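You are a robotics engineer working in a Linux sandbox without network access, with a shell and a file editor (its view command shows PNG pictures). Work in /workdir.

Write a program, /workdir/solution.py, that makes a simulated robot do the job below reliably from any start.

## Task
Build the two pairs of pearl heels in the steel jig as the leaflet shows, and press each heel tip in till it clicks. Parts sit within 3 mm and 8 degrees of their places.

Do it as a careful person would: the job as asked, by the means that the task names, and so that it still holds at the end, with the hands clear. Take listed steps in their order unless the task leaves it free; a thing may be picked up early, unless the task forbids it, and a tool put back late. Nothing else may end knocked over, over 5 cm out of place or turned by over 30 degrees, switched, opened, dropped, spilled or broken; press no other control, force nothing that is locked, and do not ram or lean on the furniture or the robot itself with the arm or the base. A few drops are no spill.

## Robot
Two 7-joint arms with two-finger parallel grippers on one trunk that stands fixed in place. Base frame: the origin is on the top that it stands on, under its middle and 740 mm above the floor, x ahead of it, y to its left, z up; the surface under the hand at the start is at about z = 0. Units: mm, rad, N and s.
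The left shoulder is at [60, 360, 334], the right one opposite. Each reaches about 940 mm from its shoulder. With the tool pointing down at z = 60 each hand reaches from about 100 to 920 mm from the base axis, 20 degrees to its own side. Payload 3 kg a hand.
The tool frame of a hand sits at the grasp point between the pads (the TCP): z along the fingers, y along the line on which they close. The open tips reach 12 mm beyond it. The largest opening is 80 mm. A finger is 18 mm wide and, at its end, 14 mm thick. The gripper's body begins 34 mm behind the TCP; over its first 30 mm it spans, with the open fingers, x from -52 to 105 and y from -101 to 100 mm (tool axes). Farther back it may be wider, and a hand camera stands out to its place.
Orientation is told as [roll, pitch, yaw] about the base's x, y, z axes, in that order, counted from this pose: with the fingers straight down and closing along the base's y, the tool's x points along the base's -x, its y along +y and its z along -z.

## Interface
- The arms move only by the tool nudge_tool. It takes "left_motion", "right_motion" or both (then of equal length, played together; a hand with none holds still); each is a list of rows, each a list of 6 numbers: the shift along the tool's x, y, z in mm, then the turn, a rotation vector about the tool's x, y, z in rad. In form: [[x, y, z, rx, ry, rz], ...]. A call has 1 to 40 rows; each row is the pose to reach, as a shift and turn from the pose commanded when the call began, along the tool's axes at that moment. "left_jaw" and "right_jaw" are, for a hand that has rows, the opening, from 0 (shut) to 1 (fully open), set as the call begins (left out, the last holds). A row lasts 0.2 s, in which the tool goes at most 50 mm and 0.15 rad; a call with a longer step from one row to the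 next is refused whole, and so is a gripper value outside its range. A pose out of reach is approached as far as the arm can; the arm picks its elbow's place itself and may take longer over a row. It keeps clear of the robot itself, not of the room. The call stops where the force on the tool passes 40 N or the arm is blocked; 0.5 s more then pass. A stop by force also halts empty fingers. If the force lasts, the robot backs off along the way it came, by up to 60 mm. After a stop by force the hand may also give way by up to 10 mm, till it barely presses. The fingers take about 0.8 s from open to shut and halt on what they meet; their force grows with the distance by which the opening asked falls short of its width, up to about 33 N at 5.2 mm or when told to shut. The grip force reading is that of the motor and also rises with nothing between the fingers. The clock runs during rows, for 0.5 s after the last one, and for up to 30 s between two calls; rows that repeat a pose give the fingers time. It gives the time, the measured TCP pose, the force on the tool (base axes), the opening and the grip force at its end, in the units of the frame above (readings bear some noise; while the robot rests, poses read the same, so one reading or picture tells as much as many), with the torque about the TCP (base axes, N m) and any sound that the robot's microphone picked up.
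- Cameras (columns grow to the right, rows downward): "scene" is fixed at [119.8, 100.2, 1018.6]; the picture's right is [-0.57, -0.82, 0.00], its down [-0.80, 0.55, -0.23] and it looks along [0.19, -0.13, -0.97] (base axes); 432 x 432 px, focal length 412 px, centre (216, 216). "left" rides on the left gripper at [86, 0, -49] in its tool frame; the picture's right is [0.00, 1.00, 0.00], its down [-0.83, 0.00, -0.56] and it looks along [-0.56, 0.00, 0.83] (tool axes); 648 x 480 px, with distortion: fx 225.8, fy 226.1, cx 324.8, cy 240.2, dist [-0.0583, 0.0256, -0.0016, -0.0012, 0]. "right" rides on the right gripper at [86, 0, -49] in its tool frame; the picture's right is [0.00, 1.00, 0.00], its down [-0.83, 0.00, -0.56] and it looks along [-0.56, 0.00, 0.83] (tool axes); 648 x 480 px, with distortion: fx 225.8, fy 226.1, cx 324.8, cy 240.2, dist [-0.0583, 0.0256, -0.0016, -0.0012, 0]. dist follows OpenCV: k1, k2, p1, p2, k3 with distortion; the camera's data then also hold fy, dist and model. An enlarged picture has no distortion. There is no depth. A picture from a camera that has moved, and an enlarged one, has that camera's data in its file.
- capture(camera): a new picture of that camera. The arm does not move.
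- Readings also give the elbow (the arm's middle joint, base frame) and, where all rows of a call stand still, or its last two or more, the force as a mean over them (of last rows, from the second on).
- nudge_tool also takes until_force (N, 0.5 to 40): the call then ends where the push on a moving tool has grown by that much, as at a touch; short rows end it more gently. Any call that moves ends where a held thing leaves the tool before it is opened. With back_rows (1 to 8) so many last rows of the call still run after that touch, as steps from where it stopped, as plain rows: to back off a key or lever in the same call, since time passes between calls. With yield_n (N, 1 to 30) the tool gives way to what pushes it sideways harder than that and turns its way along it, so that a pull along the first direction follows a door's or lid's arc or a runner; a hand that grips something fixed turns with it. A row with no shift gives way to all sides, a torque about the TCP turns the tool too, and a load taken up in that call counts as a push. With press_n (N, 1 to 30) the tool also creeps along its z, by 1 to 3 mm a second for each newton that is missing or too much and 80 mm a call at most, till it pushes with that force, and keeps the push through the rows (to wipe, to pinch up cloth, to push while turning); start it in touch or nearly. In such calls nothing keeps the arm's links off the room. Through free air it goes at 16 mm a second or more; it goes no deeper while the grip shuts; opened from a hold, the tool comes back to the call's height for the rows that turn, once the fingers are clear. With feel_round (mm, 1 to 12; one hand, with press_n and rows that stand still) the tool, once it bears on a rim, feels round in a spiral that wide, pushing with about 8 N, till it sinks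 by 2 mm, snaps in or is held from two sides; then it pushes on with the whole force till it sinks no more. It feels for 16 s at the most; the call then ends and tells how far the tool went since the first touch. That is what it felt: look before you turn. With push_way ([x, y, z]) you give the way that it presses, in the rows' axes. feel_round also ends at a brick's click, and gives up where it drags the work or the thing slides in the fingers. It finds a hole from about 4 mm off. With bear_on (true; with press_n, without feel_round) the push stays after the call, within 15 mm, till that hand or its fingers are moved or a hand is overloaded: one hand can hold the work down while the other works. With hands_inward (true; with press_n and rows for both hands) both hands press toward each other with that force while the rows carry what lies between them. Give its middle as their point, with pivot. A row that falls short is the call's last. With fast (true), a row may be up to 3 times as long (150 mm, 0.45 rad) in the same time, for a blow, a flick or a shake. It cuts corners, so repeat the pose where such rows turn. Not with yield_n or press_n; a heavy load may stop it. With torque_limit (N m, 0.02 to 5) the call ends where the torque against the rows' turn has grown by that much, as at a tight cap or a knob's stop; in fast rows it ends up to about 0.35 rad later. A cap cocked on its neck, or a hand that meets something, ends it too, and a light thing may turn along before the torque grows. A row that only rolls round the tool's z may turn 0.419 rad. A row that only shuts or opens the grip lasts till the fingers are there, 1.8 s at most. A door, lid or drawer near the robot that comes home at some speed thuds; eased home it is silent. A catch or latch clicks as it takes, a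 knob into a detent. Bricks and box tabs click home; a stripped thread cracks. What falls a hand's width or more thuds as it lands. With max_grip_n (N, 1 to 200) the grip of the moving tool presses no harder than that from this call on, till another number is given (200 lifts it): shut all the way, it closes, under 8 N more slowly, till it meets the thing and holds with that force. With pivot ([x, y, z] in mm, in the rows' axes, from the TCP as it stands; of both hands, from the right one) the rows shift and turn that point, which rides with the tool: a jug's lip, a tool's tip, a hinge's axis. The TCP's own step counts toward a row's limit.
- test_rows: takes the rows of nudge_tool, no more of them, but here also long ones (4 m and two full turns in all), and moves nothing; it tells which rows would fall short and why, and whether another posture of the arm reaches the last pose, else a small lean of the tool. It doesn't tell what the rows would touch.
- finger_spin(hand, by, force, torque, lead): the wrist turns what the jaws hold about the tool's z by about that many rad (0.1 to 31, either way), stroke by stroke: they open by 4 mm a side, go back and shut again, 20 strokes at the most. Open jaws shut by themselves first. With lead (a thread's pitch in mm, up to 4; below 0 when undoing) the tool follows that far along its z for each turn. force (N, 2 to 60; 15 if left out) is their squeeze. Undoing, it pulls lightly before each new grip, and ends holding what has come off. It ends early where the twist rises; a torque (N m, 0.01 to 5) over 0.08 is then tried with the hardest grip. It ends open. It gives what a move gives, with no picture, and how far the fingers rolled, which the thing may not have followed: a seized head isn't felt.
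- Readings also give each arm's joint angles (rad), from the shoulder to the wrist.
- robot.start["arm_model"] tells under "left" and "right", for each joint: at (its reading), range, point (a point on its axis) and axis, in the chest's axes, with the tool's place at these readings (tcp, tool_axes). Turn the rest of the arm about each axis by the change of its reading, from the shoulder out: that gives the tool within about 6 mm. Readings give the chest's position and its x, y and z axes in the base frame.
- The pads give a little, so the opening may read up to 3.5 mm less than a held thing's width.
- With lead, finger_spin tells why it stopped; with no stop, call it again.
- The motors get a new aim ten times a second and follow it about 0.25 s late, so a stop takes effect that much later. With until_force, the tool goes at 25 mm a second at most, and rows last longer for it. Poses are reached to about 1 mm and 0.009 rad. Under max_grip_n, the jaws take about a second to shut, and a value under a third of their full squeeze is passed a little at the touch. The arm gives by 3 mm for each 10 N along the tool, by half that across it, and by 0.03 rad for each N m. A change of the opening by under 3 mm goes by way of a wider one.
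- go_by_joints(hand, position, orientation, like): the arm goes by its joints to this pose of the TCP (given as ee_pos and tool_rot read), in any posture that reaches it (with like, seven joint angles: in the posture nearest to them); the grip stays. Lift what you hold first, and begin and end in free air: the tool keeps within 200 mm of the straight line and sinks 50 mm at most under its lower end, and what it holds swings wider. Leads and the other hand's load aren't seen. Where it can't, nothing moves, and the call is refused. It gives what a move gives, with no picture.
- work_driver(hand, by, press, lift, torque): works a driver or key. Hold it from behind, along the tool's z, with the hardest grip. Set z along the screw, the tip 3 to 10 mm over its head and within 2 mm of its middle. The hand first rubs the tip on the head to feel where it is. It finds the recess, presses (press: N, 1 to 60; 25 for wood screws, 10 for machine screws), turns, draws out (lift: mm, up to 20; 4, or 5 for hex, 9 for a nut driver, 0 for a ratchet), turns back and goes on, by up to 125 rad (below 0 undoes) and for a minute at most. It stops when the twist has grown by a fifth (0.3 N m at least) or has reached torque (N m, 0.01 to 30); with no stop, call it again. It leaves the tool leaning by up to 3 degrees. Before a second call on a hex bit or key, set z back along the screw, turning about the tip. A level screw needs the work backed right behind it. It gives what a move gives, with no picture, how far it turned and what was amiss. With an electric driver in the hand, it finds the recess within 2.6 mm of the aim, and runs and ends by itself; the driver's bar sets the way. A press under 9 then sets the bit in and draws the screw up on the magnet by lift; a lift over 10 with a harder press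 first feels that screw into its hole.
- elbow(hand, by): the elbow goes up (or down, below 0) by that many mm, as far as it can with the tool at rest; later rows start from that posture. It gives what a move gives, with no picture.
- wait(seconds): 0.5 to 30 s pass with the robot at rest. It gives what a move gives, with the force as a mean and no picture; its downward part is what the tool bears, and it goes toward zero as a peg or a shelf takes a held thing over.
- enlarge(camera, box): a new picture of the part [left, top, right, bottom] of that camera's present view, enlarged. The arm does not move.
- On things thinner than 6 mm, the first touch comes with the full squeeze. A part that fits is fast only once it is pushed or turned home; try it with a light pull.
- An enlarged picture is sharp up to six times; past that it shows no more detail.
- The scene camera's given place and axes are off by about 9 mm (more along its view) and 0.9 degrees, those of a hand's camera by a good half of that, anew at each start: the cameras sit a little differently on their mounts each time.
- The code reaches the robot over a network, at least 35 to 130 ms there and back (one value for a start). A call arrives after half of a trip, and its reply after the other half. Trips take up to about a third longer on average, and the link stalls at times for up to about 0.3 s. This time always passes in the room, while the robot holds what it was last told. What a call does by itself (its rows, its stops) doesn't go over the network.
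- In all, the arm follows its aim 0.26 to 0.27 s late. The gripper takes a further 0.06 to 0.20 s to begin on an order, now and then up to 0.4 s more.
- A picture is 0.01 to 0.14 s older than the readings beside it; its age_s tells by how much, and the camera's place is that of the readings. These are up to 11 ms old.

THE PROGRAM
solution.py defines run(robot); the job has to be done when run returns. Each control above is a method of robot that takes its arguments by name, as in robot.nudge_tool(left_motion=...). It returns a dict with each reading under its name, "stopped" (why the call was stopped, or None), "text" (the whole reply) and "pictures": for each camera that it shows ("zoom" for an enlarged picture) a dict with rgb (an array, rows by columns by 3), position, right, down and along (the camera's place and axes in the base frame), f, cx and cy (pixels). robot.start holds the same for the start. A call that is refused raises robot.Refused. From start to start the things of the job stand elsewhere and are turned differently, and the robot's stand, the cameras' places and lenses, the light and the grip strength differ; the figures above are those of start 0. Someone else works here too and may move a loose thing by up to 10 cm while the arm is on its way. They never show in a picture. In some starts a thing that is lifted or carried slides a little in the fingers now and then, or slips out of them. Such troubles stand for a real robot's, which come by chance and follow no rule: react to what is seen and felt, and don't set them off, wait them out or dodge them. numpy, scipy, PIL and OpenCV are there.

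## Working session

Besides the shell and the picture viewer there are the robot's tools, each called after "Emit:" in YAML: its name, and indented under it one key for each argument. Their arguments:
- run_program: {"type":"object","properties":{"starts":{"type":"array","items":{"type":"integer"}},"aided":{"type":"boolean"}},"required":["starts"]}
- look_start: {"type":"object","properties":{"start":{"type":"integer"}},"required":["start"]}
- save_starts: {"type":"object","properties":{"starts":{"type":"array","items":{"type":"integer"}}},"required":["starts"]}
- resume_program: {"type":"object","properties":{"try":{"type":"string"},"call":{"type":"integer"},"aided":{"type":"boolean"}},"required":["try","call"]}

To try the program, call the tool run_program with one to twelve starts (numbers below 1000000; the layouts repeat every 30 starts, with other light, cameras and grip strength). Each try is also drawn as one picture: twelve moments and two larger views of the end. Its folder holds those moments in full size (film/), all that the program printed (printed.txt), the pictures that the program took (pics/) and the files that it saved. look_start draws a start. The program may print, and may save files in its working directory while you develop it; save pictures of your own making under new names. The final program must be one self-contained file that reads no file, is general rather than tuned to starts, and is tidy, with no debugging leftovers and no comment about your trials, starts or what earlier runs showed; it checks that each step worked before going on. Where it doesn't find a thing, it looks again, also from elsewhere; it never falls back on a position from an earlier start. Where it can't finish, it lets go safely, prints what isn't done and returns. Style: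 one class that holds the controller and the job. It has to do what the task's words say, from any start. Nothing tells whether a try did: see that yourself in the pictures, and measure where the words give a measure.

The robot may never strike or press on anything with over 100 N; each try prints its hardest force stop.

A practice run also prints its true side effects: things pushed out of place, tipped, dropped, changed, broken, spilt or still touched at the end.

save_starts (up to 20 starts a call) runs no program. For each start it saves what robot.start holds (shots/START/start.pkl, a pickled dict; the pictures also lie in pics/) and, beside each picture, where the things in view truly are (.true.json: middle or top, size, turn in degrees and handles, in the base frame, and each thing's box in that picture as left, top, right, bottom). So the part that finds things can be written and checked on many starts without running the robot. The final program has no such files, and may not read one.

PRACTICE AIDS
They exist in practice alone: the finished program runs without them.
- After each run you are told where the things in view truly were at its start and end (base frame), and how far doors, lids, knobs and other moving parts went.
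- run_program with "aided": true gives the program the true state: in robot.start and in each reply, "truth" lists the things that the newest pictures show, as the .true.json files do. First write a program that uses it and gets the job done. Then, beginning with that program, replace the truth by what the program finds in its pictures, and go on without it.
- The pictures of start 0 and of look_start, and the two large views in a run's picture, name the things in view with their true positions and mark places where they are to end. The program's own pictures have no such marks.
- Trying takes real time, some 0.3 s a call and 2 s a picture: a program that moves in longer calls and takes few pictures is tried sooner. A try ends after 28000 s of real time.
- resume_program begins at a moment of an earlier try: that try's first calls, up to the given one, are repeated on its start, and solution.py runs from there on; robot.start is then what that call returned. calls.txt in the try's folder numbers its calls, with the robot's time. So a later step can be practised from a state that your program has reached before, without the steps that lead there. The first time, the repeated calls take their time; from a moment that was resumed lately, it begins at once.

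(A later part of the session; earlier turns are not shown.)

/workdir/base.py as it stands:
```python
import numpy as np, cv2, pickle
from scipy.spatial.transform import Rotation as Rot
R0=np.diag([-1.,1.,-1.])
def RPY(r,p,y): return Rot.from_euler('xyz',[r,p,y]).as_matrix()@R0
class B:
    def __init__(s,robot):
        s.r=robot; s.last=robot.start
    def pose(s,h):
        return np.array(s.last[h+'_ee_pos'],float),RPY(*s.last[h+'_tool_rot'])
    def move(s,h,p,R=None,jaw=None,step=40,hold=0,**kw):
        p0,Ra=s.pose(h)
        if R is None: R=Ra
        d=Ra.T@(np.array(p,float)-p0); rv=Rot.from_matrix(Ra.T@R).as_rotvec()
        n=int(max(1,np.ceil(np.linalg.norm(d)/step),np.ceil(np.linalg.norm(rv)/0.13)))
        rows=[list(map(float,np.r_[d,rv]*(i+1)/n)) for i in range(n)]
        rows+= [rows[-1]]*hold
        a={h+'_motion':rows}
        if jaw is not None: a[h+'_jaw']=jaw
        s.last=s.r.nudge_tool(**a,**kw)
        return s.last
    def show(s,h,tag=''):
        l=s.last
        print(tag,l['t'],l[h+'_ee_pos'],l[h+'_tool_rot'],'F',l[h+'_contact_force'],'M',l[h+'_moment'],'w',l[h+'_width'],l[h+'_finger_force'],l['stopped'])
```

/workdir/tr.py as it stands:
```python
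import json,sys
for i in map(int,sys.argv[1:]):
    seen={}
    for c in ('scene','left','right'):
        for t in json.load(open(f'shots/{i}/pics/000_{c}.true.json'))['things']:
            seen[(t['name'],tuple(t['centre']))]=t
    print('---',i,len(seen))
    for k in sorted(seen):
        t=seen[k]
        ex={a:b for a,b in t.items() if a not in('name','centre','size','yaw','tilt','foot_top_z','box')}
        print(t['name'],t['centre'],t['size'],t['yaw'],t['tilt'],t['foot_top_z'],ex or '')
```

```bash
cd /workdir; ls runs/003_start0 runs/003_start0/pics; cat runs/003_start0/calls.txt; head -c 3000 runs/003_start0/printed.txt
```

```text
runs/003_start0:
calls.txt
film
film.png
pics
printed.txt
solution.py

runs/003_start0/pics:
000_left.json
000_left.png
000_right.json
000_right.png
000_scene.json
000_scene.png
002_right.json
002_right.png
003_zoom.json
003_zoom.png
004_zoom.json
004_zoom.png
005_zoom.json
005_zoom.png
006_zoom.json
006_zoom.png
007_zoom.json
007_zoom.png
009_right.json
009_right.png
010_zoom.json
010_zoom.png
011_zoom.json
011_zoom.png
012_zoom.json
012_zoom.png
1 2.2 s nudge_tool
2 2.3 s capture
3 2.5 s enlarge
4 2.6 s enlarge
5 2.7 s enlarge
6 2.9 s enlarge
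7 3.0 s enlarge
8 4.5 s nudge_tool
9 4.6 s capture
10 4.7 s enlarge
11 4.8 s enlarge
12 5.0 s enlarge
t: 2.2
left_ee_pos: [561.5, 272.2, 279.1]
left_tool_rot: [0.0, 0.0, 0.0]
left_contact_force: [-0.2, -0.3, 0.1]
left_moment: [0.02, -0.04, 0.0]
left_width: 80.0
left_finger_force: 0.0
left_joint angles: [0.086, -0.052, 0.087, 2.276, 0.005, 0.918, 0.169]
left_elbow: [124.2, 346.3, 652.1]
right_ee_pos: [430.8, 0.2, 302.5]
right_tool_rot: [-0.002, 0.0, 0.0]
right_contact_force: [0.6, 0.3, -0.1]
right_moment: [0.02, -0.01, -0.01]
right_width: 80.0
right_finger_force: 0.1
right_joint angles: [0.419, -0.063, 0.349, 2.218, 0.024, 0.983, 0.752]
right_elbow: [101.2, -309.7, 655.5]
right joints allow a turn about the tool's z of: [1.222, -4.363]
chest position: [0.1, 0.0, 334.0]
chest axes: [[1.0, 0.0001, 0.0], [-0.0001, 1.0, 0.0], [0.0, 0.0, 1.0]]
dict_keys(['stopped', 'text', 't', 'left_ee_pos', 'left_tool_rot', 'left_contact_force', 'left_moment', 'left_width', 'left_finger_force', 'left_joint angles', 'left_elbow', 'right_ee_pos', 'right_tool_rot', 'right_contact_force', 'right_moment', 'right_width', 'right_finger_force', 'right_joint angles', 'right_elbow', "right joints allow a turn about the tool's z of", 'chest position', 'chest axes', 'pictures']) dict_keys([])
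taken dict_keys(['stopped', 'text', 'taken', 'pictures'])
{'position': array([344.5,   0.5, 350.8]), 'right': array([7.0e-04, 1.0e+00, 1.1e-03]), 'down': array([ 0.8265, -0.0011,  0.5628]), 'along': array([ 5.628e-01,  5.000e-04, -8.265e-01]), 'f': 349.7, 'cx': 322.5, 'cy': 223.6, 'age_s': 0.022, 'rgb': (481, 648, 3)}
{'position': array([344.5,   0.5, 350.8]), 'right': array([5.0e-04, 1.0e+00, 1.3e-03]), 'down': array([ 0.8265, -0.0011,  0.5628]), 'along': array([ 5.628e-01,  8.000e-04, -8.265e-01]), 'f': 885.0, 'cx': 624.4, 'cy': 401.1, 'age_s': 0.028, 'rgb': (481, 648, 3)}
{'position': array([344.5,   0.4, 350.8]), 'right': array([4.0e-04, 1.0e+00, 1.4e-03]), 'down': array([ 0.8265, -0.0011,  0.5628]), 'along': array([ 0.5628,  0.0009, -0.8265]), 'f': 881.4, 'cx': 21.0, 'cy': 401.1, 'age_s': 0.024, 'rgb': (481, 648, 3)}
{'position': array([344.5,   0.4, 350.9]), 'right': array([5.0e-04, 1.0e+00, 1.4e-03]), 'down': array([ 0.8265, -0.0011,  0.5628]), 'along': array([ 0.5628,  0.0009, -0.8265]), 'f': 877.2, 'cx': 623.3, 'cy': 0.5, 'age_s': 0.031, 'rgb': (481, 648, 3)}
{'position': array([344.6,   0.4, 350.9]), 'right': array([5.0e-04, 1.0e+00, 1.5e-03]), 'down': array([ 0.8265, -0.0012,  0.5628]), 'along': array([ 0.5628,  0.0009, -0.8265]), 'f': 873.7, 'cx': 21.9, 'cy': 0.5, 'age_s': 0.024, 'rgb': (481, 648, 3)}
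3.87 times; it has an f, cx and cy of its own
t: 4.5
left_ee_pos: [561.5, 272.1, 279.1]
left_tool_rot: [0.0, 0.0, 0.0]
left_contact_force: [-0.5, -0.5, 0.2]
left_moment: [-0.06, -0.02, -0.01]
left_width: 80.0
left_finger_force: 0.0
left_joint angles: [0.086, -0.052, 0.087, 2.276, 0.005, 0.918, 0.169]
left_elbow: [124.2, 346.3, 652.1]
right_ee_pos: [328.9, -1.0, 197.4]
right_tool_rot: [0.003, 0.3, -0.002]
right_contact_force: [0.0, 0.3, -0.1]
right_moment: [-0.02, 0.0, 0.0]
right_wi
```

```bash
cd /workdir; cat > tile.py <<'E'
import sys,cv2,numpy as np
out=sys.argv[1]; n=int(sys.argv[2]); flip=sys.argv[3]=='f'
ims=[cv2.imread(f) for f in sys.argv[4:]]
if flip: ims=[i[::-1,::-1] for i in ims]
H=max(i.shape[0] for i in ims);W=max(i.shape[1] for i in ims)
ims=[cv2.copyMakeBorder(np.ascontiguousarray(i),0,H-i.shape[0],0,W-i.shape[1],0) for i in ims]
while len(ims)%n: ims.append(np.zeros_like(ims[0]))
cv2.imwrite(out,np.vstack([np.hstack(ims[i:i+n]) for i in range(0,len(ims),n)]))
E
p=runs/003_start0/pics; python3 tile.py v/a.png 2 f $p/007_zoom.png $p/006_zoom.png $p/005_zoom.png $p/004_zoom.png;  python3 tile.py v/b.png 2 f $p/009_right.png $p/010_zoom.png $p/012_zoom.png $p/011_zoom.png
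```

```text
(no output)
```

View /workdir/v/a.png

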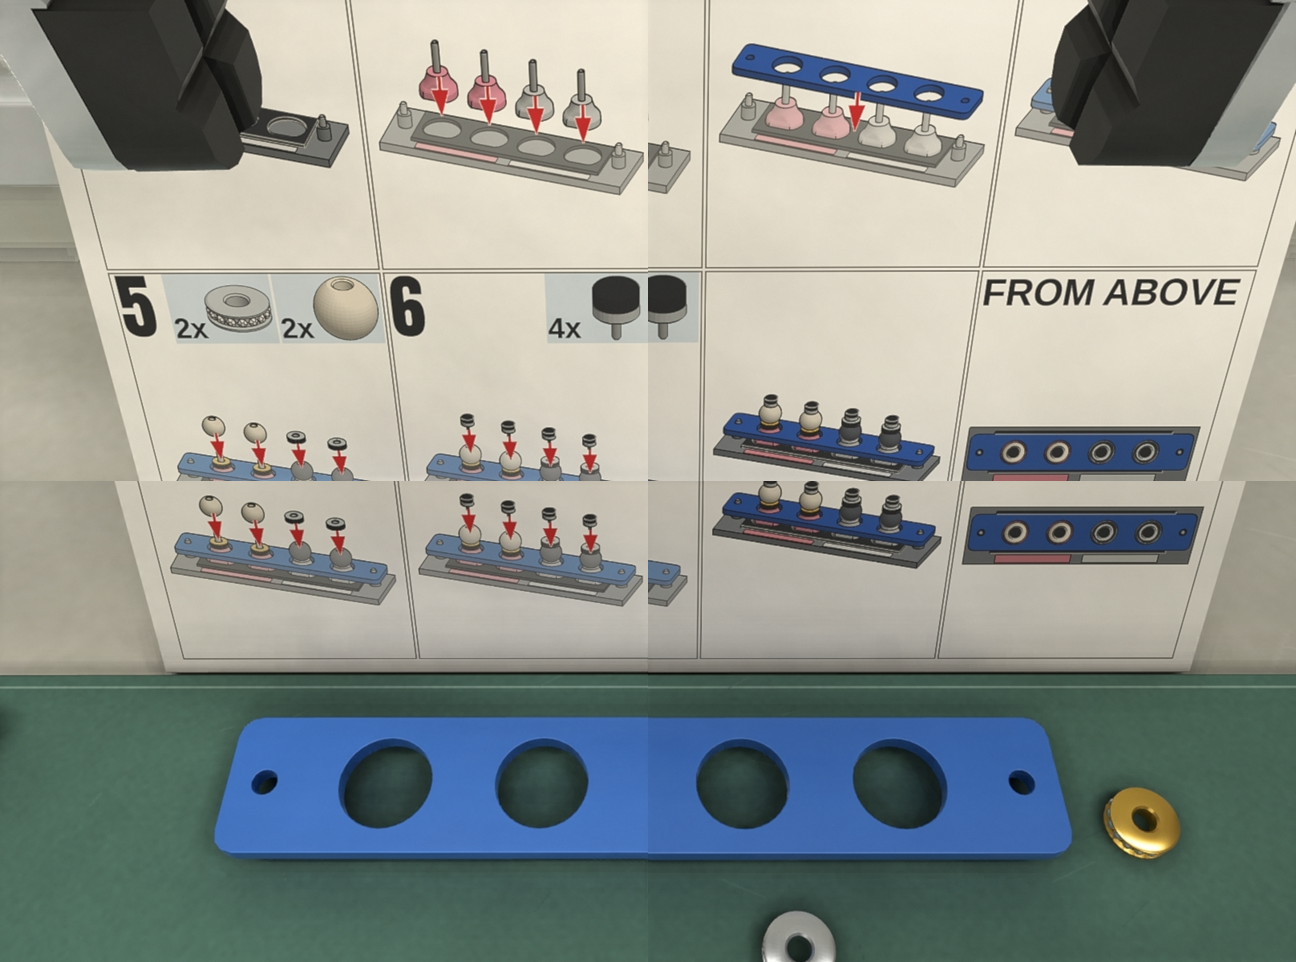

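View /workdir/v/b.png

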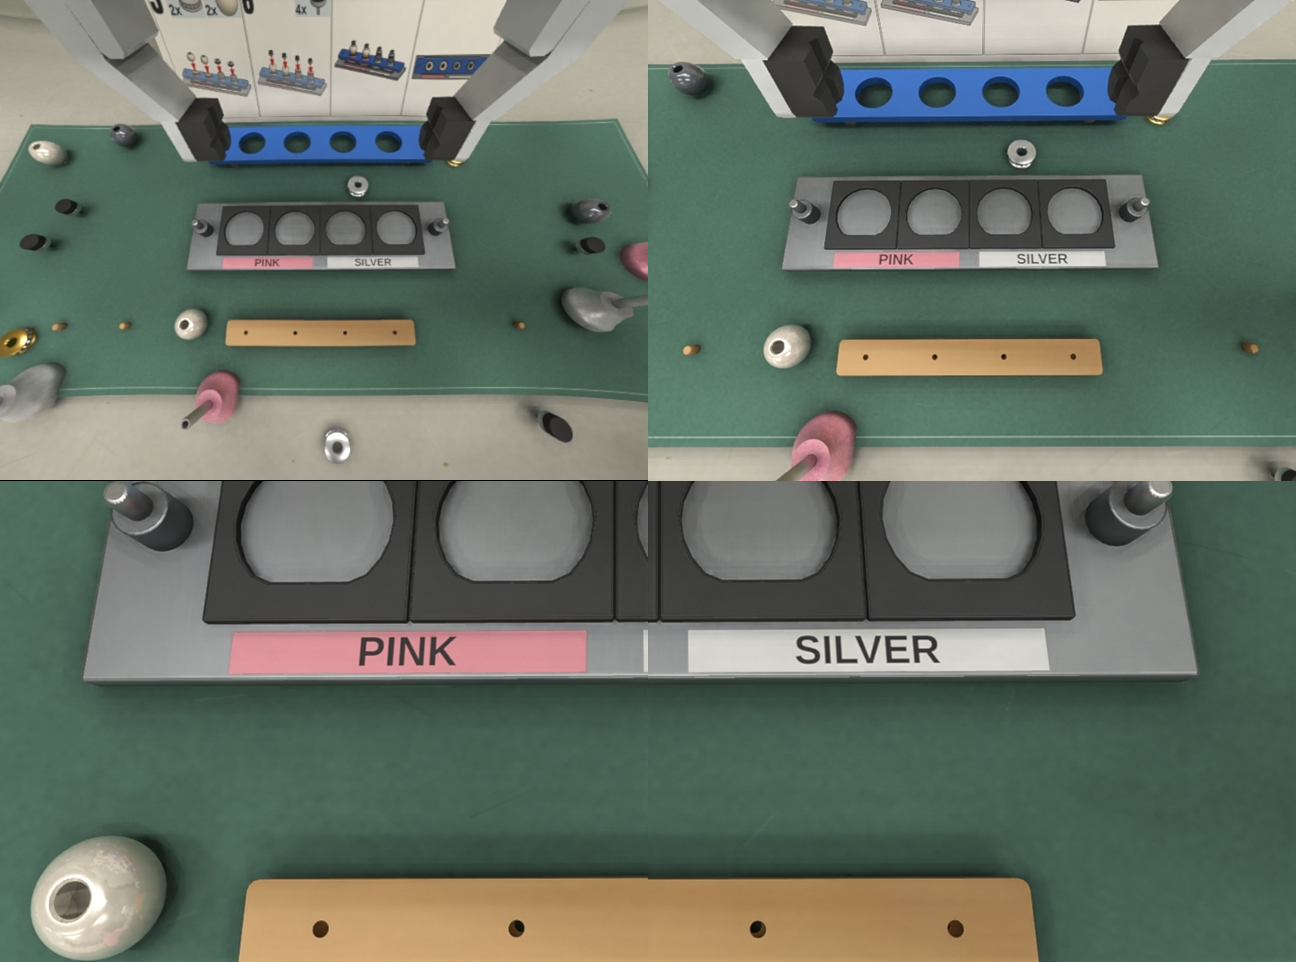

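```bash
cd /workdir; cat >> base.py <<'E'
    def cam(s,h):
        p,R=s.pose(h)
        pos=p+R@np.array([86,0,-49.]); al=R@np.array([-.563,0,.826]); ri=R@np.array([0,1.,0]); dn=np.cross(al,ri)
        return pos,ri,dn,al
    def zoom(s,h,P,rad):
        pos,ri,dn,al=s.cam(h); d=np.array(P,float)-pos
        x,y=d@ri/(d@al),d@dn/(d@al); r2=x*x+y*y; k=1-0.0583*r2+0.0256*r2*r2
        u,v=324.8+225.8*x*k,240.2+226.1*y*k
        w=max(54,225.8*rad/(d@al)); hh=w*.74
        u=np.clip(u,w,648-w); v=np.clip(v,hh,480-hh)
        r=s.r.enlarge(camera=h,box=[int(u-w),int(v-hh),int(u+w),int(v+hh)])
        return r['pictures']['zoom']
E
cat base.py > solution.py; cat >> solution.py <<'E'
def run(robot):
    b=B(robot)
    b.move('left',[480,300,330]);
    b.move('right',[440,0,330],RPY(0,-0.45,0))
    robot.capture(camera='right')
    for y in (130,45,-45,-130):
        b.zoom('right',[600,y,160],55)
    b.move('right',[400,-200,200],RPY(0,0,0))
    b.move('left',[340,327,120],RPY(0,0,0))
    b.move('left',[350,327,70],RPY(0,0,0))
    robot.capture(camera='left')
    b.zoom('left',[336,327,20],25)
    b.move('left',[320,327,120],RPY(0,-0.5,0))
    b.move('left',[300,327,100],RPY(0,-0.5,0))
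    robot.capture(camera='left')
    b.zoom('left',[336,327,20],25)
    b.zoom('left',[460,362,20],25)
    b.move('left',[300,327,160],RPY(0,0,0))
    b.move('right',[316,-363,160],RPY(0,0,0))
    b.move('right',[316,-363,110],RPY(0,0,0))
    robot.capture(camera='right')
    b.zoom('right',[316,-363,40],45)
    b.zoom('right',[372,-314,22],25)
    b.zoom('right',[270,-279,40],45)
    b.move('right',[270,-279,130],RPY(0,0,0))
    b.zoom('right',[270,-279,40],45)
    b.move('right',[456,-176,130],RPY(0,0,0))
    b.move('right',[456,-176,70],RPY(0,0,0),jaw=0.5)
    b.zoom('right',[456,-176,13],20)
    robot.capture(camera='right')
E
```

```text
(no output)
```

Emit:
run_program:
  starts: [0]

```text
start 0: the program ran to its end; ended at 26 s after 30 calls; force stops 0; side effects: none; picture: runs/004_start0/film.png
truly, at the start (base frame, mm): keeper plate middle [466.0, 4.0, 25.0], turned -90.0 degrees; pink heel block middle [182.0, 105.0, 39.0], turned -4.0 degrees; gold crystal ring middle [456.0, -176.0, 13.0], turned -65.0 degrees; white pearl middle [460.0, 362.0, 22.0], turned -112.0 degrees; pink heel block middle [316.0, -363.0, 39.0], turned -67.0 degrees; gold crystal ring middle [233.0, 319.0, 13.0], turned -46.0 degrees; white pearl middle [249.0, 136.0, 22.0], turned -73.0 degrees; silver heel block middle [270.0, -279.0, 43.0], turned -47.0 degrees; silver crystal ring middle [138.0, -12.0, 4.0], turned 174.0 degrees; grey pearl middle [372.0, -314.0, 22.0], turned 0.0 degrees; silver heel block middle [190.0, 285.0, 39.0], turned -3.0 degrees; silver crystal ring middle [411.0, -43.0, 13.0], turned -114.0 degrees; grey pearl middle [489.0, 272.0, 22.0], turned -122.0 degrees; heel tip middle [336.0, 327.0, 21.0], turned -26.0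 degrees; heel tip middle [380.0, 307.0, 21.0], turned 134.0 degrees; heel tip middle [161.0, -210.0, 12.0], turned 9.0 degrees
truly, at the end (base frame, mm): keeper plate middle [466.0, 4.0, 25.0], turned -90.0 degrees; pink heel block middle [182.0, 105.0, 39.0], turned -4.0 degrees; gold crystal ring middle [456.0, -176.0, 13.0], turned -65.0 degrees; white pearl middle [460.0, 362.0, 22.0], turned -112.0 degrees; pink heel block middle [316.0, -363.0, 39.0], turned -67.0 degrees; gold crystal ring middle [233.0, 319.0, 13.0], turned -46.0 degrees; white pearl middle [249.0, 136.0, 22.0], turned -73.0 degrees; silver heel block middle [270.0, -279.0, 43.0], turned -47.0 degrees; silver crystal ring middle [138.0, -12.0, 4.0], turned 174.0 degrees; silver heel block middle [190.0, 285.0, 39.0], turned -3.0 degrees; silver crystal ring middle [411.0, -43.0, 13.0], turned -114.0 degrees; grey pearl middle [489.0, 272.0, 22.0], turned -122.0 degrees; heel tip middle [336.0, 327.0, 21.0], turned -26.0 degrees; heel tip middle [380.0, 307.0, 21.0], turned 134.0 degrees; heel tip middle [161.0, -210.0, 12.0], turned 9.0 degrees; heel tip middle [329.0, -295.0, 21.0], turned 33.0 degrees
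```

```bash
cd /workdir; p=runs/004_start0/pics; ls $p/*.png; python3 tile.py v/a.png 2 f $p/004_zoom.png $p/005_zoom.png $p/006_zoom.png $p/007_zoom.png;  python3 tile.py v/b.png 3 f $(ls $p/0[123]*zoom.png) $p/030_right.png
```

```text
runs/004_start0/pics/000_left.png
runs/004_start0/pics/000_right.png
runs/004_start0/pics/000_scene.png
runs/004_start0/pics/003_right.png
runs/004_start0/pics/004_zoom.png
runs/004_start0/pics/005_zoom.png
runs/004_start0/pics/006_zoom.png
runs/004_start0/pics/007_zoom.png
runs/004_start0/pics/012_left.png
runs/004_start0/pics/013_zoom.png
runs/004_start0/pics/017_left.png
runs/004_start0/pics/018_zoom.png
runs/004_start0/pics/019_zoom.png
runs/004_start0/pics/024_right.png
runs/004_start0/pics/025_zoom.png
runs/004_start0/pics/026_zoom.png
runs/004_start0/pics/027_zoom.png
runs/004_start0/pics/029_zoom.png
runs/004_start0/pics/033_zoom.png
runs/004_start0/pics/034_right.png[ WARN:0@0.115] global loadsave.cpp:275 findDecoder imread_('runs/004_start0/pics/030_right.png'): can't open/read file: check file path/integrity
Traceback (most recent call last):
  File "/workdir/tile.py", line 4, in <module>
    if flip: ims=[i[::-1,::-1] for i in ims]
                  ~^^^^^^^^^^^
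TypeError: 'NoneType' object is not subscriptable
```

View /workdir/v/a.png

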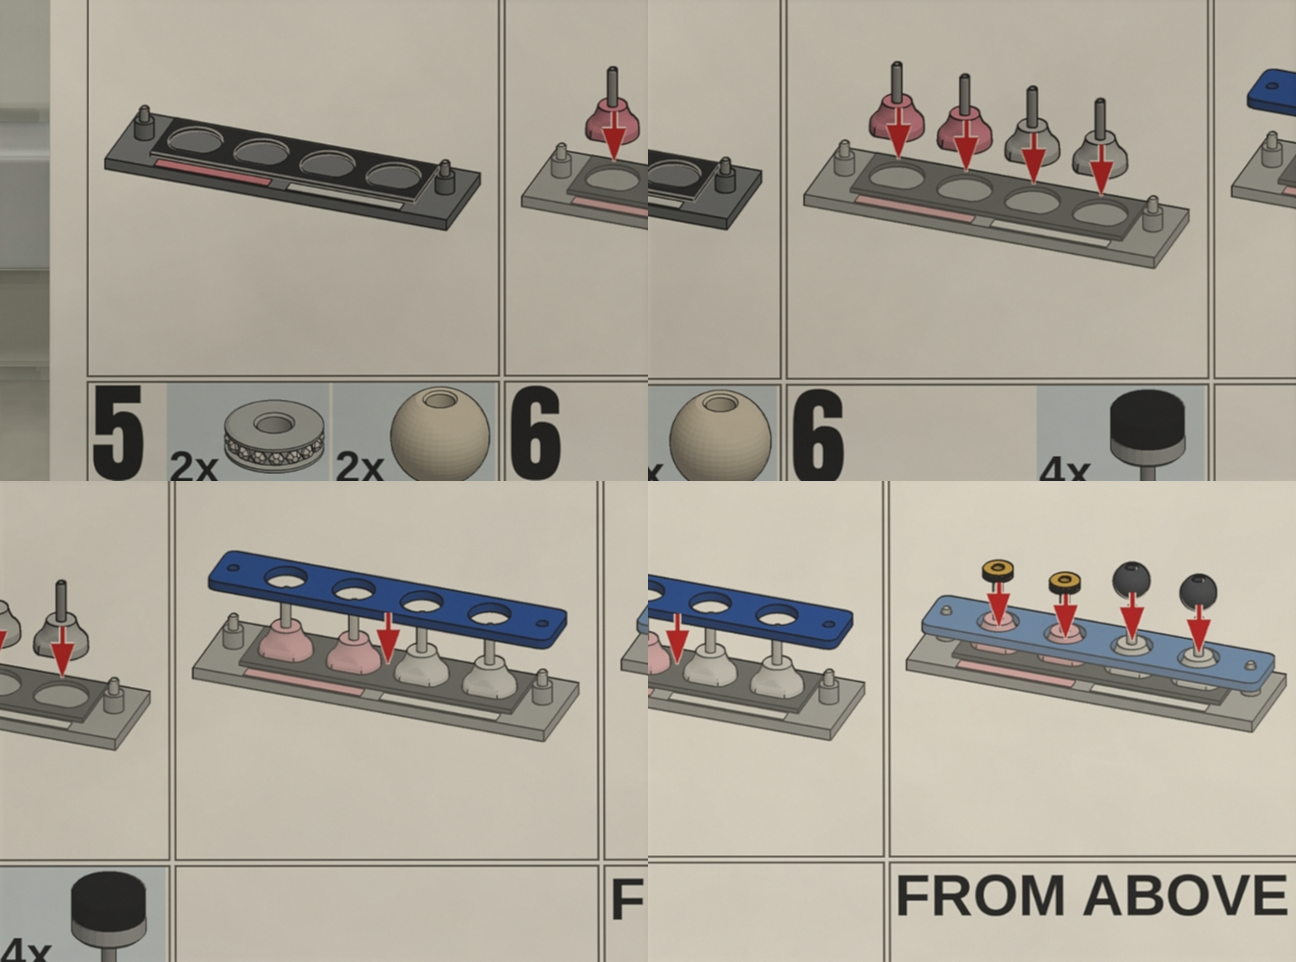

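View /workdir/v/b.png

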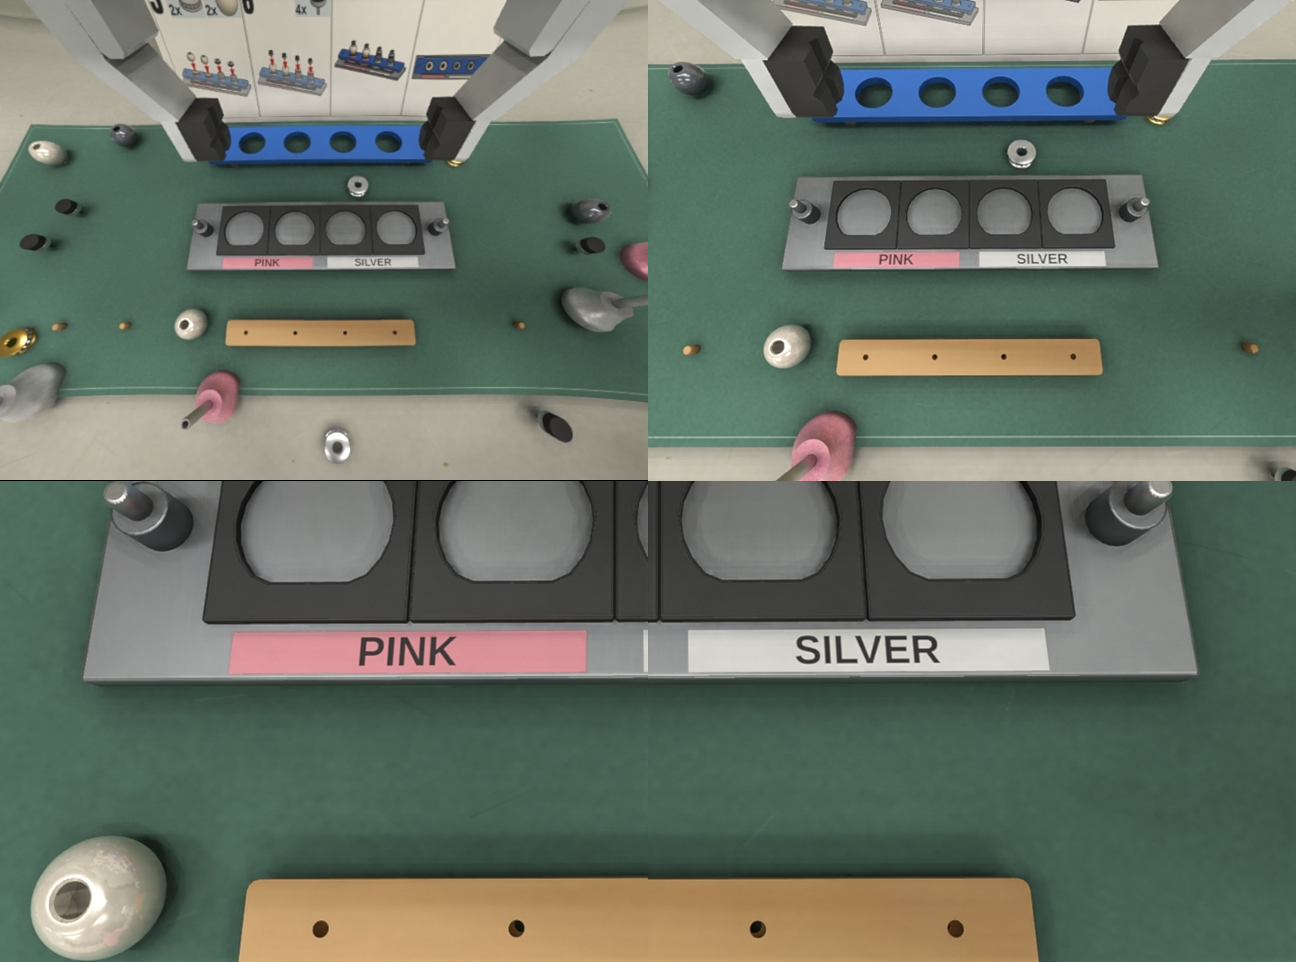

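```bash
cd /workdir; p=runs/004_start0/pics; python3 tile.py v/b.png 3 f $(ls $p/0[123]*zoom.png) $p/034_right.png; cat runs/004_start0/calls.txt | tr '\n' ';'
```

```text
1 1.3 s nudge_tool;2 3.3 s nudge_tool;3 3.4 s capture;4 3.6 s enlarge;5 3.7 s enlarge;6 3.9 s enlarge;7 4.0 s enlarge;8 6.2 s nudge_tool;9 9.0 s nudge_tool;10 10.5 s nudge_tool;11 10.6 s capture;12 10.8 s enlarge;13 13.6 s nudge_tool;14 14.4 s nudge_tool;15 14.5 s capture;16 14.6 s enlarge;17 14.8 s enlarge;18 18.0 s nudge_tool;19 20.7 s nudge_tool;20 21.5 s nudge_tool;21 21.6 s capture;22 21.8 s enlarge;23 21.9 s enlarge;24 22.1 s enlarge;25 22.9 s nudge_tool;26 23.1 s enlarge;27 24.9 s nudge_tool;28 25.9 s nudge_tool;29 26.1 s enlarge;30 26.2 s capture;
```

View /workdir/v/b.png

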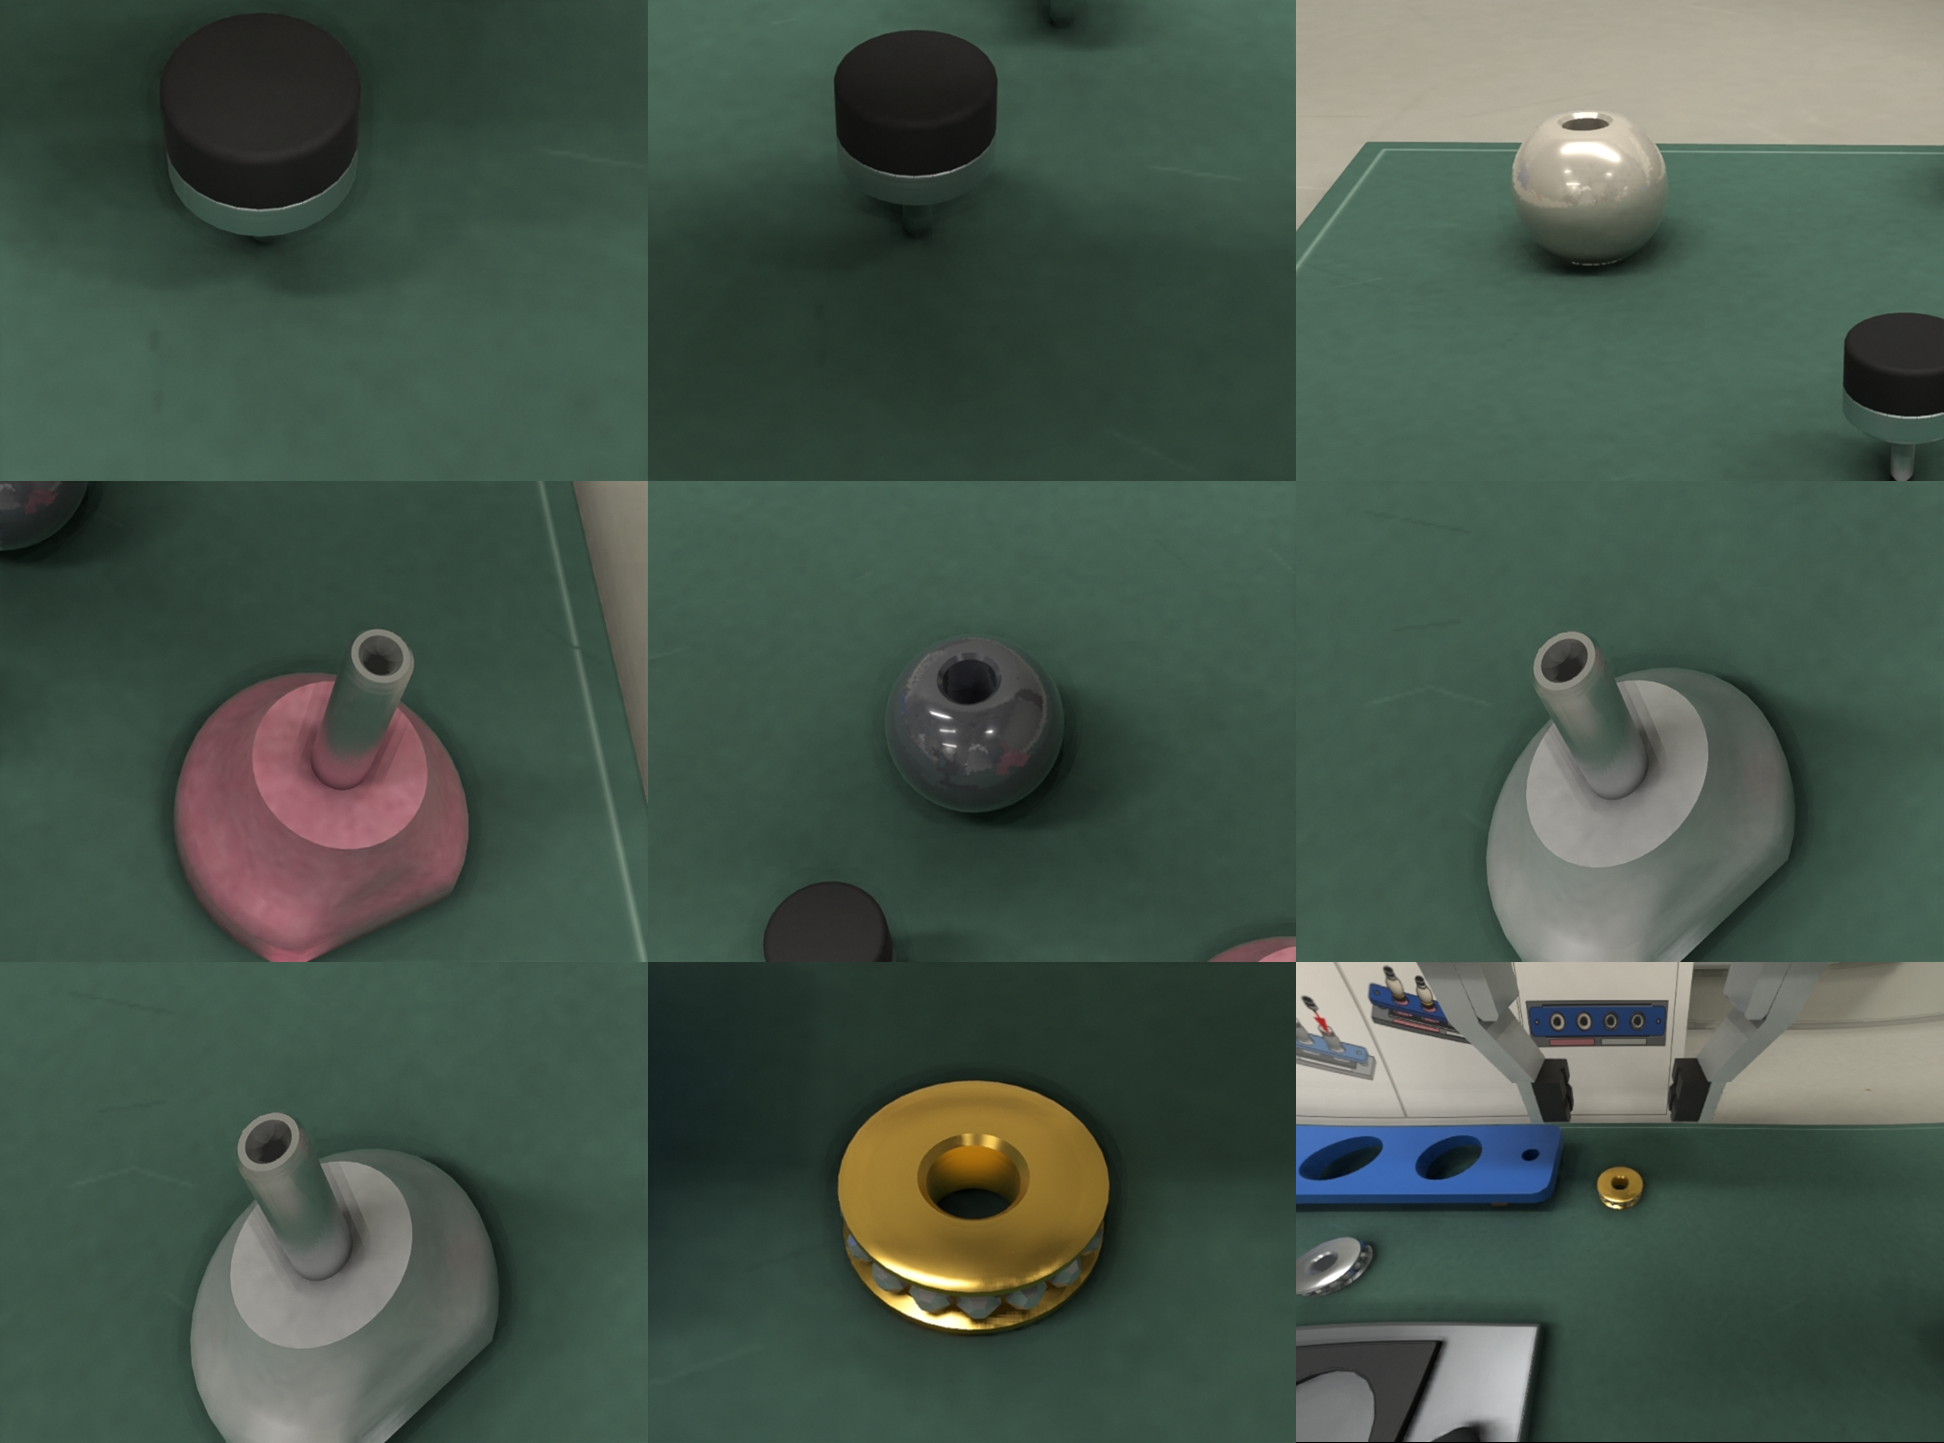

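```bash
cd /workdir; cat > st.py <<'E'
import json,sys,numpy as np
for i in range(20):
    seen={}
    for c in ('scene','left','right'):
        for t in json.load(open(f'shots/{i}/pics/000_{c}.true.json'))['things']:
            seen[(t['name'],tuple(t['centre']))]=t
    T=list(seen.values()); kp=[t for t in T if t['name']=='keeper plate'][0]
    P=[t for t in T if t is not kp]
    C=np.array([t['centre'] for t in P])
    D=np.linalg.norm(C[:,None,:2]-C[None,:,:2],axis=2)+np.eye(len(C))*999
    print(i,len(P),kp['centre'],kp['yaw'],'x',C[:,0].min(),C[:,0].max(),'y-',C[:,1].min()-kp['centre'][1],C[:,1].max()-kp['centre'][1],'minD %.0f'%D.min())
    for t in P:
        c=np.array(t['centre']); dl=np.hypot(c[0]-60,c[1]-360); dr=np.hypot(c[0]-60,c[1]+360)
        s=''
        if t['tilt']>2: s+=' TILT %d'%t['tilt']
        if min(dl,dr)<230: s+=' NEAR %.0f %.0f'%(dl,dr)
        if t['foot_top_z'][0] not in (0,9): s+=' z%s'%t['foot_top_z']
        if s: print('     ',t['name'],t['centre'],s)
E
python3 st.py
```

```text
0 15 [466.0, 4.0, 25.0] -90.0 x 138.0 489.0 y- -367.0 358.0 minD 48
      gold crystal ring [233.0, 319.0, 13.0]  NEAR 178 701
      silver heel block [270.0, -279.0, 43.0]  TILT 13 NEAR 673 225 z[7.0, 79.0]
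      silver heel block [190.0, 285.0, 39.0]  NEAR 150 658
      heel tip [161.0, -210.0, 12.0]  NEAR 579 181
1 15 [466.0, 104.0, 25.0] -90.0 x 177.0 475.0 y- -371.0 401.0 minD 52
      gold crystal ring [177.0, -33.0, 11.0]  TILT 46 z[-3.0, 25.0]
      silver crystal ring [197.0, -233.0, 13.0]  NEAR 609 187
      heel tip [277.0, 300.0, 21.0]  NEAR 225 695
      heel tip [230.0, 239.0, 21.0]  NEAR 209 623
2 15 [466.0, -296.0, 25.0] -90.0 x 137.0 473.0 y- -345.0 396.0 minD 21
      gold crystal ring [203.0, -417.0, 13.0]  NEAR 790 154
      grey pearl [195.0, -522.0, 22.0]  NEAR 892 211
      heel tip [171.0, -239.0, 12.0]  NEAR 609 164
3 15 [466.0, -296.0, 25.0] -90.0 x 45.0 455.0 y- -390.0 413.0 minD 57
      silver heel block [45.0, -553.0, 30.0]  NEAR 913 194
      silver crystal ring [184.0, -323.0, 13.0]  NEAR 694 129
      heel tip [193.0, -514.0, 21.0]  NEAR 884 203
4 15 [466.0, 104.0, 25.0] -90.0 x 146.0 491.0 y- -319.0 381.0 minD 52
      pink heel block [189.0, 345.0, 39.0]  NEAR 130 717
      gold crystal ring [174.0, 264.0, 10.0]  TILT 32 NEAR 149 634 z[-2.0, 21.0]
      heel tip [208.0, 225.0, 21.0]  NEAR 200 603
      heel tip [238.0, 442.0, 21.0]  NEAR 196 822
      heel tip [208.0, -185.0, 21.0]  NEAR 565 229
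5 15 [466.0, 4.0, 25.0] -90.0 x 100.0 512.0 y- -363.0 362.0 minD 46
      pink heel block [254.0, -359.0, 39.0]  NEAR 745 194
      white pearl [100.0, 38.0, 15.0]  TILT 66 z[-9.0, 39.0]
      silver heel block [161.0, -210.0, 35.0]  TILT 16 NEAR 579 181 z[-2.0, 71.0]
      silver crystal ring [186.0, 217.0, 13.0]  NEAR 191 591
      silver heel block [192.0, 263.0, 39.0]  NEAR 164 637
      grey pearl [220.0, 366.0, 22.0]  NEAR 160 743
6 15 [466.0, -296.0, 25.0] -90.0 x 182.0 499.0 y- -360.0 384.0 minD 38
      pink heel block [205.0, -422.0, 39.0]  NEAR 795 158
      white pearl [192.0, -199.0, 22.0]  NEAR 574 208
      grey pearl [182.0, -285.0, 22.0]  NEAR 656 143
7 15 [466.0, 4.0, 25.0] -90.0 x 143.0 499.0 y- -314.0 373.0 minD 50
      pink heel block [246.0, 320.0, 39.0]  NEAR 190 705
      pink heel block [284.0, -310.0, 39.0]  NEAR 706 230
      gold crystal ring [174.0, 246.0, 10.0]  TILT 32 NEAR 161 617 z[-1.0, 20.0]
      white pearl [189.0, -193.0, 22.0]  NEAR 568 211
      grey pearl [182.0, -289.0, 22.0]  NEAR 660 141
      heel tip [207.0, 377.0, 21.0]  NEAR 148 752
      heel tip [186.0, 197.0, 21.0]  NEAR 206 571
      heel tip [143.0, -244.0, 12.0]  NEAR 610 143
8 15 [466.0, -196.0, 25.0] -90.0 x 179.0 476.0 y- -358.0 366.0 minD 38
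      gold crystal ring [185.0, 170.0, 13.0]  NEAR 227 545
      heel tip [193.0, -319.0, 21.0]  NEAR 692 139
9 15 [466.0, 4.0, 25.0] -90.0 x 112.0 486.0 y- -320.0 381.0 minD 51
      white pearl [192.0, 241.0, 22.0]  NEAR 178 615
      pink heel block [283.0, -316.0, 39.0]  NEAR 712 227
      silver heel block [224.0, -222.0, 39.0]  NEAR 605 214
      grey pearl [112.0, -222.0, 13.0]  NEAR 584 147
      silver heel block [231.0, 357.0, 39.0]  NEAR 171 737
      heel tip [173.0, 181.0, 12.0]  NEAR 212 553
      heel tip [189.0, 292.0, 21.0]  NEAR 146 665
10 10 [466.0, 4.0, 25.0] -90.0 x 184.0 620.0 y- -376.0 314.0 minD 5
      grey pearl [211.0, 318.0, 22.0]  NEAR 157 695
11 15 [466.0, -396.0, 25.0] -90.0 x 85.0 457.0 y- -369.0 388.0 minD 41
      gold crystal ring [191.0, -424.0, 13.0]  NEAR 795 146
      gold crystal ring [173.0, -60.0, 9.0]  TILT 29 z[-3.0, 21.0]
      silver heel block [85.0, -186.0, 30.0]  NEAR 547 176
      grey pearl [187.0, -287.0, 22.0]  NEAR 659 146
      heel tip [226.0, -211.0, 21.0]  NEAR 595 223
12 15 [466.0, -96.0, 25.0] -90.0 x 153.0 625.0 y- -379.0 418.0 minD 75
      gold crystal ring [192.0, -309.0, 13.0]  NEAR 682 142
      white pearl [153.0, -167.0, 13.0]  NEAR 535 214
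      silver heel block [158.0, -242.0, 34.0]  TILT 15 NEAR 610 153 z[-1.0, 70.0]
      silver crystal ring [253.0, -261.0, 13.0]  NEAR 650 217
      heel tip [270.0, -60.0, 18.0]  TILT 90 z[7.0, 28.0]
13 15 [466.0, 4.0, 25.0] -90.0 x 116.0 464.0 y- -372.0 411.0 minD 38
      gold crystal ring [252.0, -368.0, 13.0]  NEAR 753 192
      gold crystal ring [116.0, 145.0, 4.0]  NEAR 222 508
      silver heel block [164.0, -218.0, 36.0]  TILT 17 NEAR 587 176 z[-2.0, 73.0]
      heel tip [200.0, 367.0, 21.0]  NEAR 140 740
14 15 [466.0, 104.0, 25.0] -90.0 x 83.0 454.0 y- -353.0 378.0 minD 61
      gold crystal ring [193.0, 219.0, 13.0]  NEAR 194 594
      silver heel block [255.0, 297.0, 44.0]  TILT 14 NEAR 205 685 z[8.0, 80.0]
      silver crystal ring [194.0, -180.0, 13.0]  NEAR 556 224
      heel tip [233.0, 482.0, 21.0]  NEAR 212 860
15 15 [466.0, 4.0, 25.0] -90.0 x 46.0 490.0 y- -369.0 416.0 minD 35
      gold crystal ring [46.0, -216.0, 4.0]  NEAR 576 145
      white pearl [267.0, 380.0, 22.0]  NEAR 208 768
      gold crystal ring [130.0, 163.0, 4.0]  NEAR 209 528
      white pearl [107.0, 43.0, 15.0]  TILT 42 z[-9.0, 38.0]
      silver crystal ring [187.0, 321.0, 13.0]  NEAR 133 693
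      grey pearl [207.0, -284.0, 22.0]  NEAR 661 165
      heel tip [177.0, -266.0, 12.0]  NEAR 637 150
16 15 [466.0, -196.0, 25.0] -90.0 x 162.0 460.0 y- -314.0 404.0 minD 52
      gold crystal ring [182.0, -322.0, 13.0]  NEAR 693 128
      pink heel block [168.0, -490.0, 36.0]  TILT 23 NEAR 857 169 z[-1.0, 74.0]
      silver crystal ring [193.0, -434.0, 13.0]  NEAR 805 152
17 15 [466.0, 4.0, 25.0] -90.0 x 111.0 486.0 y- -376.0 367.0 minD 45
      pink heel block [278.0, 331.0, 39.0]  NEAR 220 725
      pink heel block [280.0, -372.0, 39.0]  NEAR 764 220
      white pearl [122.0, -238.0, 13.0]  NEAR 601 137
      grey pearl [111.0, 157.0, 13.0]  NEAR 209 520
      heel tip [199.0, 371.0, 21.0]  NEAR 139 744
18 15 [466.0, 104.0, 25.0] -90.0 x 112.0 620.0 y- -228.0 384.0 minD 49
      silver crystal ring [192.0, 219.0, 13.0]  NEAR 193 594
      heel tip [271.0, 374.0, 21.0]  NEAR 211 764
19 15 [466.0, 104.0, 25.0] -90.0 x 125.0 471.0 y- -368.0 396.0 minD 73
      silver crystal ring [219.0, 492.0, 13.0]  NEAR 207 867
      grey pearl [256.0, 258.0, 22.0]  NEAR 221 648
      heel tip [190.0, -239.0, 21.0]  NEAR 613 178
```

```bash
cd /workdir; python3 tr.py 10 12 18 | cut -c1-110; python3 -c "import torch" ; python3 -c "import mujoco"; python3 -c "import matplotlib; print(matplotlib.__version__)"; pip list 2>/dev/null | head -40; free -g
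```

```text
--- 10 11
grey pearl [211.0, 318.0, 22.0] [29.0, 29.0, 26.0] 61.0 0 [9.0, 35.0] 
grey pearl [456.0, -372.0, 22.0] [29.0, 29.0, 26.0] 47.0 0 [9.0, 35.0] 
heel jig [346.0, 4.0, 28.0] [300.0, 82.0, 37.0] -90.0 0 [9.0, 46.0] 
heel kit board [351.0, 4.0, 11.0] [840.0, 340.0, 21.0] -90.0 0 [0.0, 21.0] 
heel leaflet [620.0, -10.0, 133.0] [420.0, 193.0, 265.0] -90.0 0 [0.0, 265.0] 
keeper plate [466.0, 4.0, 25.0] [292.0, 52.0, 8.0] -90.0 0 [21.0, 29.0] 
pink heel block [441.0, -281.0, 39.0] [44.0, 40.0, 60.0] -171.0 0 [9.0, 69.0] 
pink heel block [497.0, 259.0, 39.0] [44.0, 40.0, 60.0] 144.0 0 [9.0, 69.0] 
silver heel block [244.0, -161.0, 39.0] [44.0, 40.0, 60.0] -77.0 0 [9.0, 69.0] 
silver heel block [264.0, 234.0, 39.0] [44.0, 40.0, 60.0] 140.0 0 [9.0, 69.0] 
white pearl [184.0, 1.0, 22.0] [29.0, 29.0, 26.0] 30.0 0 [9.0, 35.0] 
--- 12 16
gold crystal ring [192.0, -309.0, 13.0] [25.0, 25.0, 8.0] 58.0 0 [9.0, 17.0] 
gold crystal ring [351.0, 143.0, 13.0] [25.0, 25.0, 8.0] -117.0 0 [9.0, 17.0] 
grey pearl [448.0, -457.0, 22.0] [29.0, 29.0, 26.0] -49.0 0 [9.0, 35.0] 
heel leaflet [625.0, -111.0, 133.0] [420.0, 193.0, 265.0] -89.0 0 [0.0, 265.0] 
heel tip [234.0, 96.0, 21.0] [18.0, 18.0, 23.0] -145.0 0 [9.0, 32.0] 
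heel tip [270.0, -60.0, 18.0] [18.0, 18.0, 23.0] 91.0 90 [7.0, 28.0] 
heel tip [346.0, -306.0, 21.0] [18.0, 18.0, 23.0] 160.0 0 [9.0, 32.0] 
heel tip [467.0, -349.0, 21.0] [18.0, 18.0, 23.0] -20.0 0 [9.0, 32.0] 
keeper plate [466.0, -96.0, 25.0] [292.0, 52.0, 8.0] -90.0 0 [21.0, 29.0] 
pink heel block [286.0, -475.0, 39.0] [44.0, 40.0, 60.0] 155.0 0 [9.0, 69.0] 
pink heel block [389.0, 322.0, 39.0] [44.0, 40.0, 60.0] 50.0 0 [9.0, 69.0] 
silver crystal ring [186.0, -12.0, 13.0] [25.0, 25.0, 8.0] 116.0 0 [9.0, 17.0] 
silver crystal ring [253.0, -261.0, 13.0] [25.0, 25.0, 8.0] -88.0 0 [9.0, 17.0] 
silver heel block [158.0, -242.0, 34.0] [44.0, 40.0, 60.0] 107.0 15 [-1.0, 70.0] 
silver heel block [317.0, 225.0, 39.0] [44.0, 40.0, 60.0] -137.0 0 [9.0, 69.0] 
white pearl [153.0, -167.0, 13.0] [29.0, 29.0, 26.0] -168.0 0 [0.0, 26.0] 
--- 18 16
gold crystal ring [290.0, 430.0, 13.0] [25.0, 25.0, 8.0] -147.0 0 [9.0, 17.0] 
gold crystal ring [460.0, -123.0, 13.0] [25.0, 25.0, 8.0] -151.0 0 [9.0, 17.0] 
grey pearl [112.0, 0.0, 13.0] [29.0, 29.0, 26.0] 152.0 0 [0.0, 26.0] 
grey pearl [456.0, 354.0, 22.0] [29.0, 29.0, 26.0] -29.0 0 [9.0, 35.0] 
heel leaflet [620.0, 90.0, 133.0] [420.0, 193.0, 265.0] -90.0 0 [0.0, 265.0] 
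heel tip [193.0, -56.0, 21.0] [18.0, 18.0, 23.0] 41.0 0 [9.0, 32.0] 
heel tip [271.0, 374.0, 21.0] [18.0, 18.0, 23.0] -77.0 0 [9.0, 32.0] 
heel tip [402.0, 237.0, 21.0] [18.0, 18.0, 23.0] 152.0 0 [9.0, 32.0] 
heel tip [464.0, 306.0, 21.0] [18.0, 18.0, 23.0] -126.0 0 [9.0, 32.0] 
keeper plate [466.0, 104.0, 25.0] [292.0, 52.0, 8.0] -90.0 0 [21.0, 29.0] 
pink heel block [405.0, 457.0, 39.0] [44.0, 40.0, 60.0] -85.0 0 [9.0, 69.0] 
silver crystal ring [192.0, 219.0, 13.0] [25.0, 25.0, 8.0] -141.0 0 [9.0, 17.0] 
silver crystal ring [252.0, -24.0, 13.0] [25.0, 25.0, 8.0] -107.0 0 [9.0, 17.0] 
silver heel block [130.0, -124.0, 30.0] [44.0, 40.0, 60.0] -112.0 0 [0.0, 60.0] 
silver heel block [490.0, 457.0, 39.0] [44.0, 40.0, 60.0] 116.0 0 [9.0, 69.0] 
white pearl [330.0, 488.0, 22.0] [29.0, 29.0, 26.0] 162.0 0 [9.0, 35.0] 
               total        used        free      shared  buff/cache   available
Mem:               3           0           3           0           0           3
Swap:              0           0           0Traceback (most recent call last):
  File "<string>", line 1, in <module>
    import torch
ModuleNotFoundError: No module named 'torch'
Traceback (most recent call last):
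  File "<string>", line 1, in <module>
    import matplotlib; print(matplotlib.__version__)
    ^^^^^^^^^^^^^^^^^
ModuleNotFoundError: No module named 'matplotlib'
```

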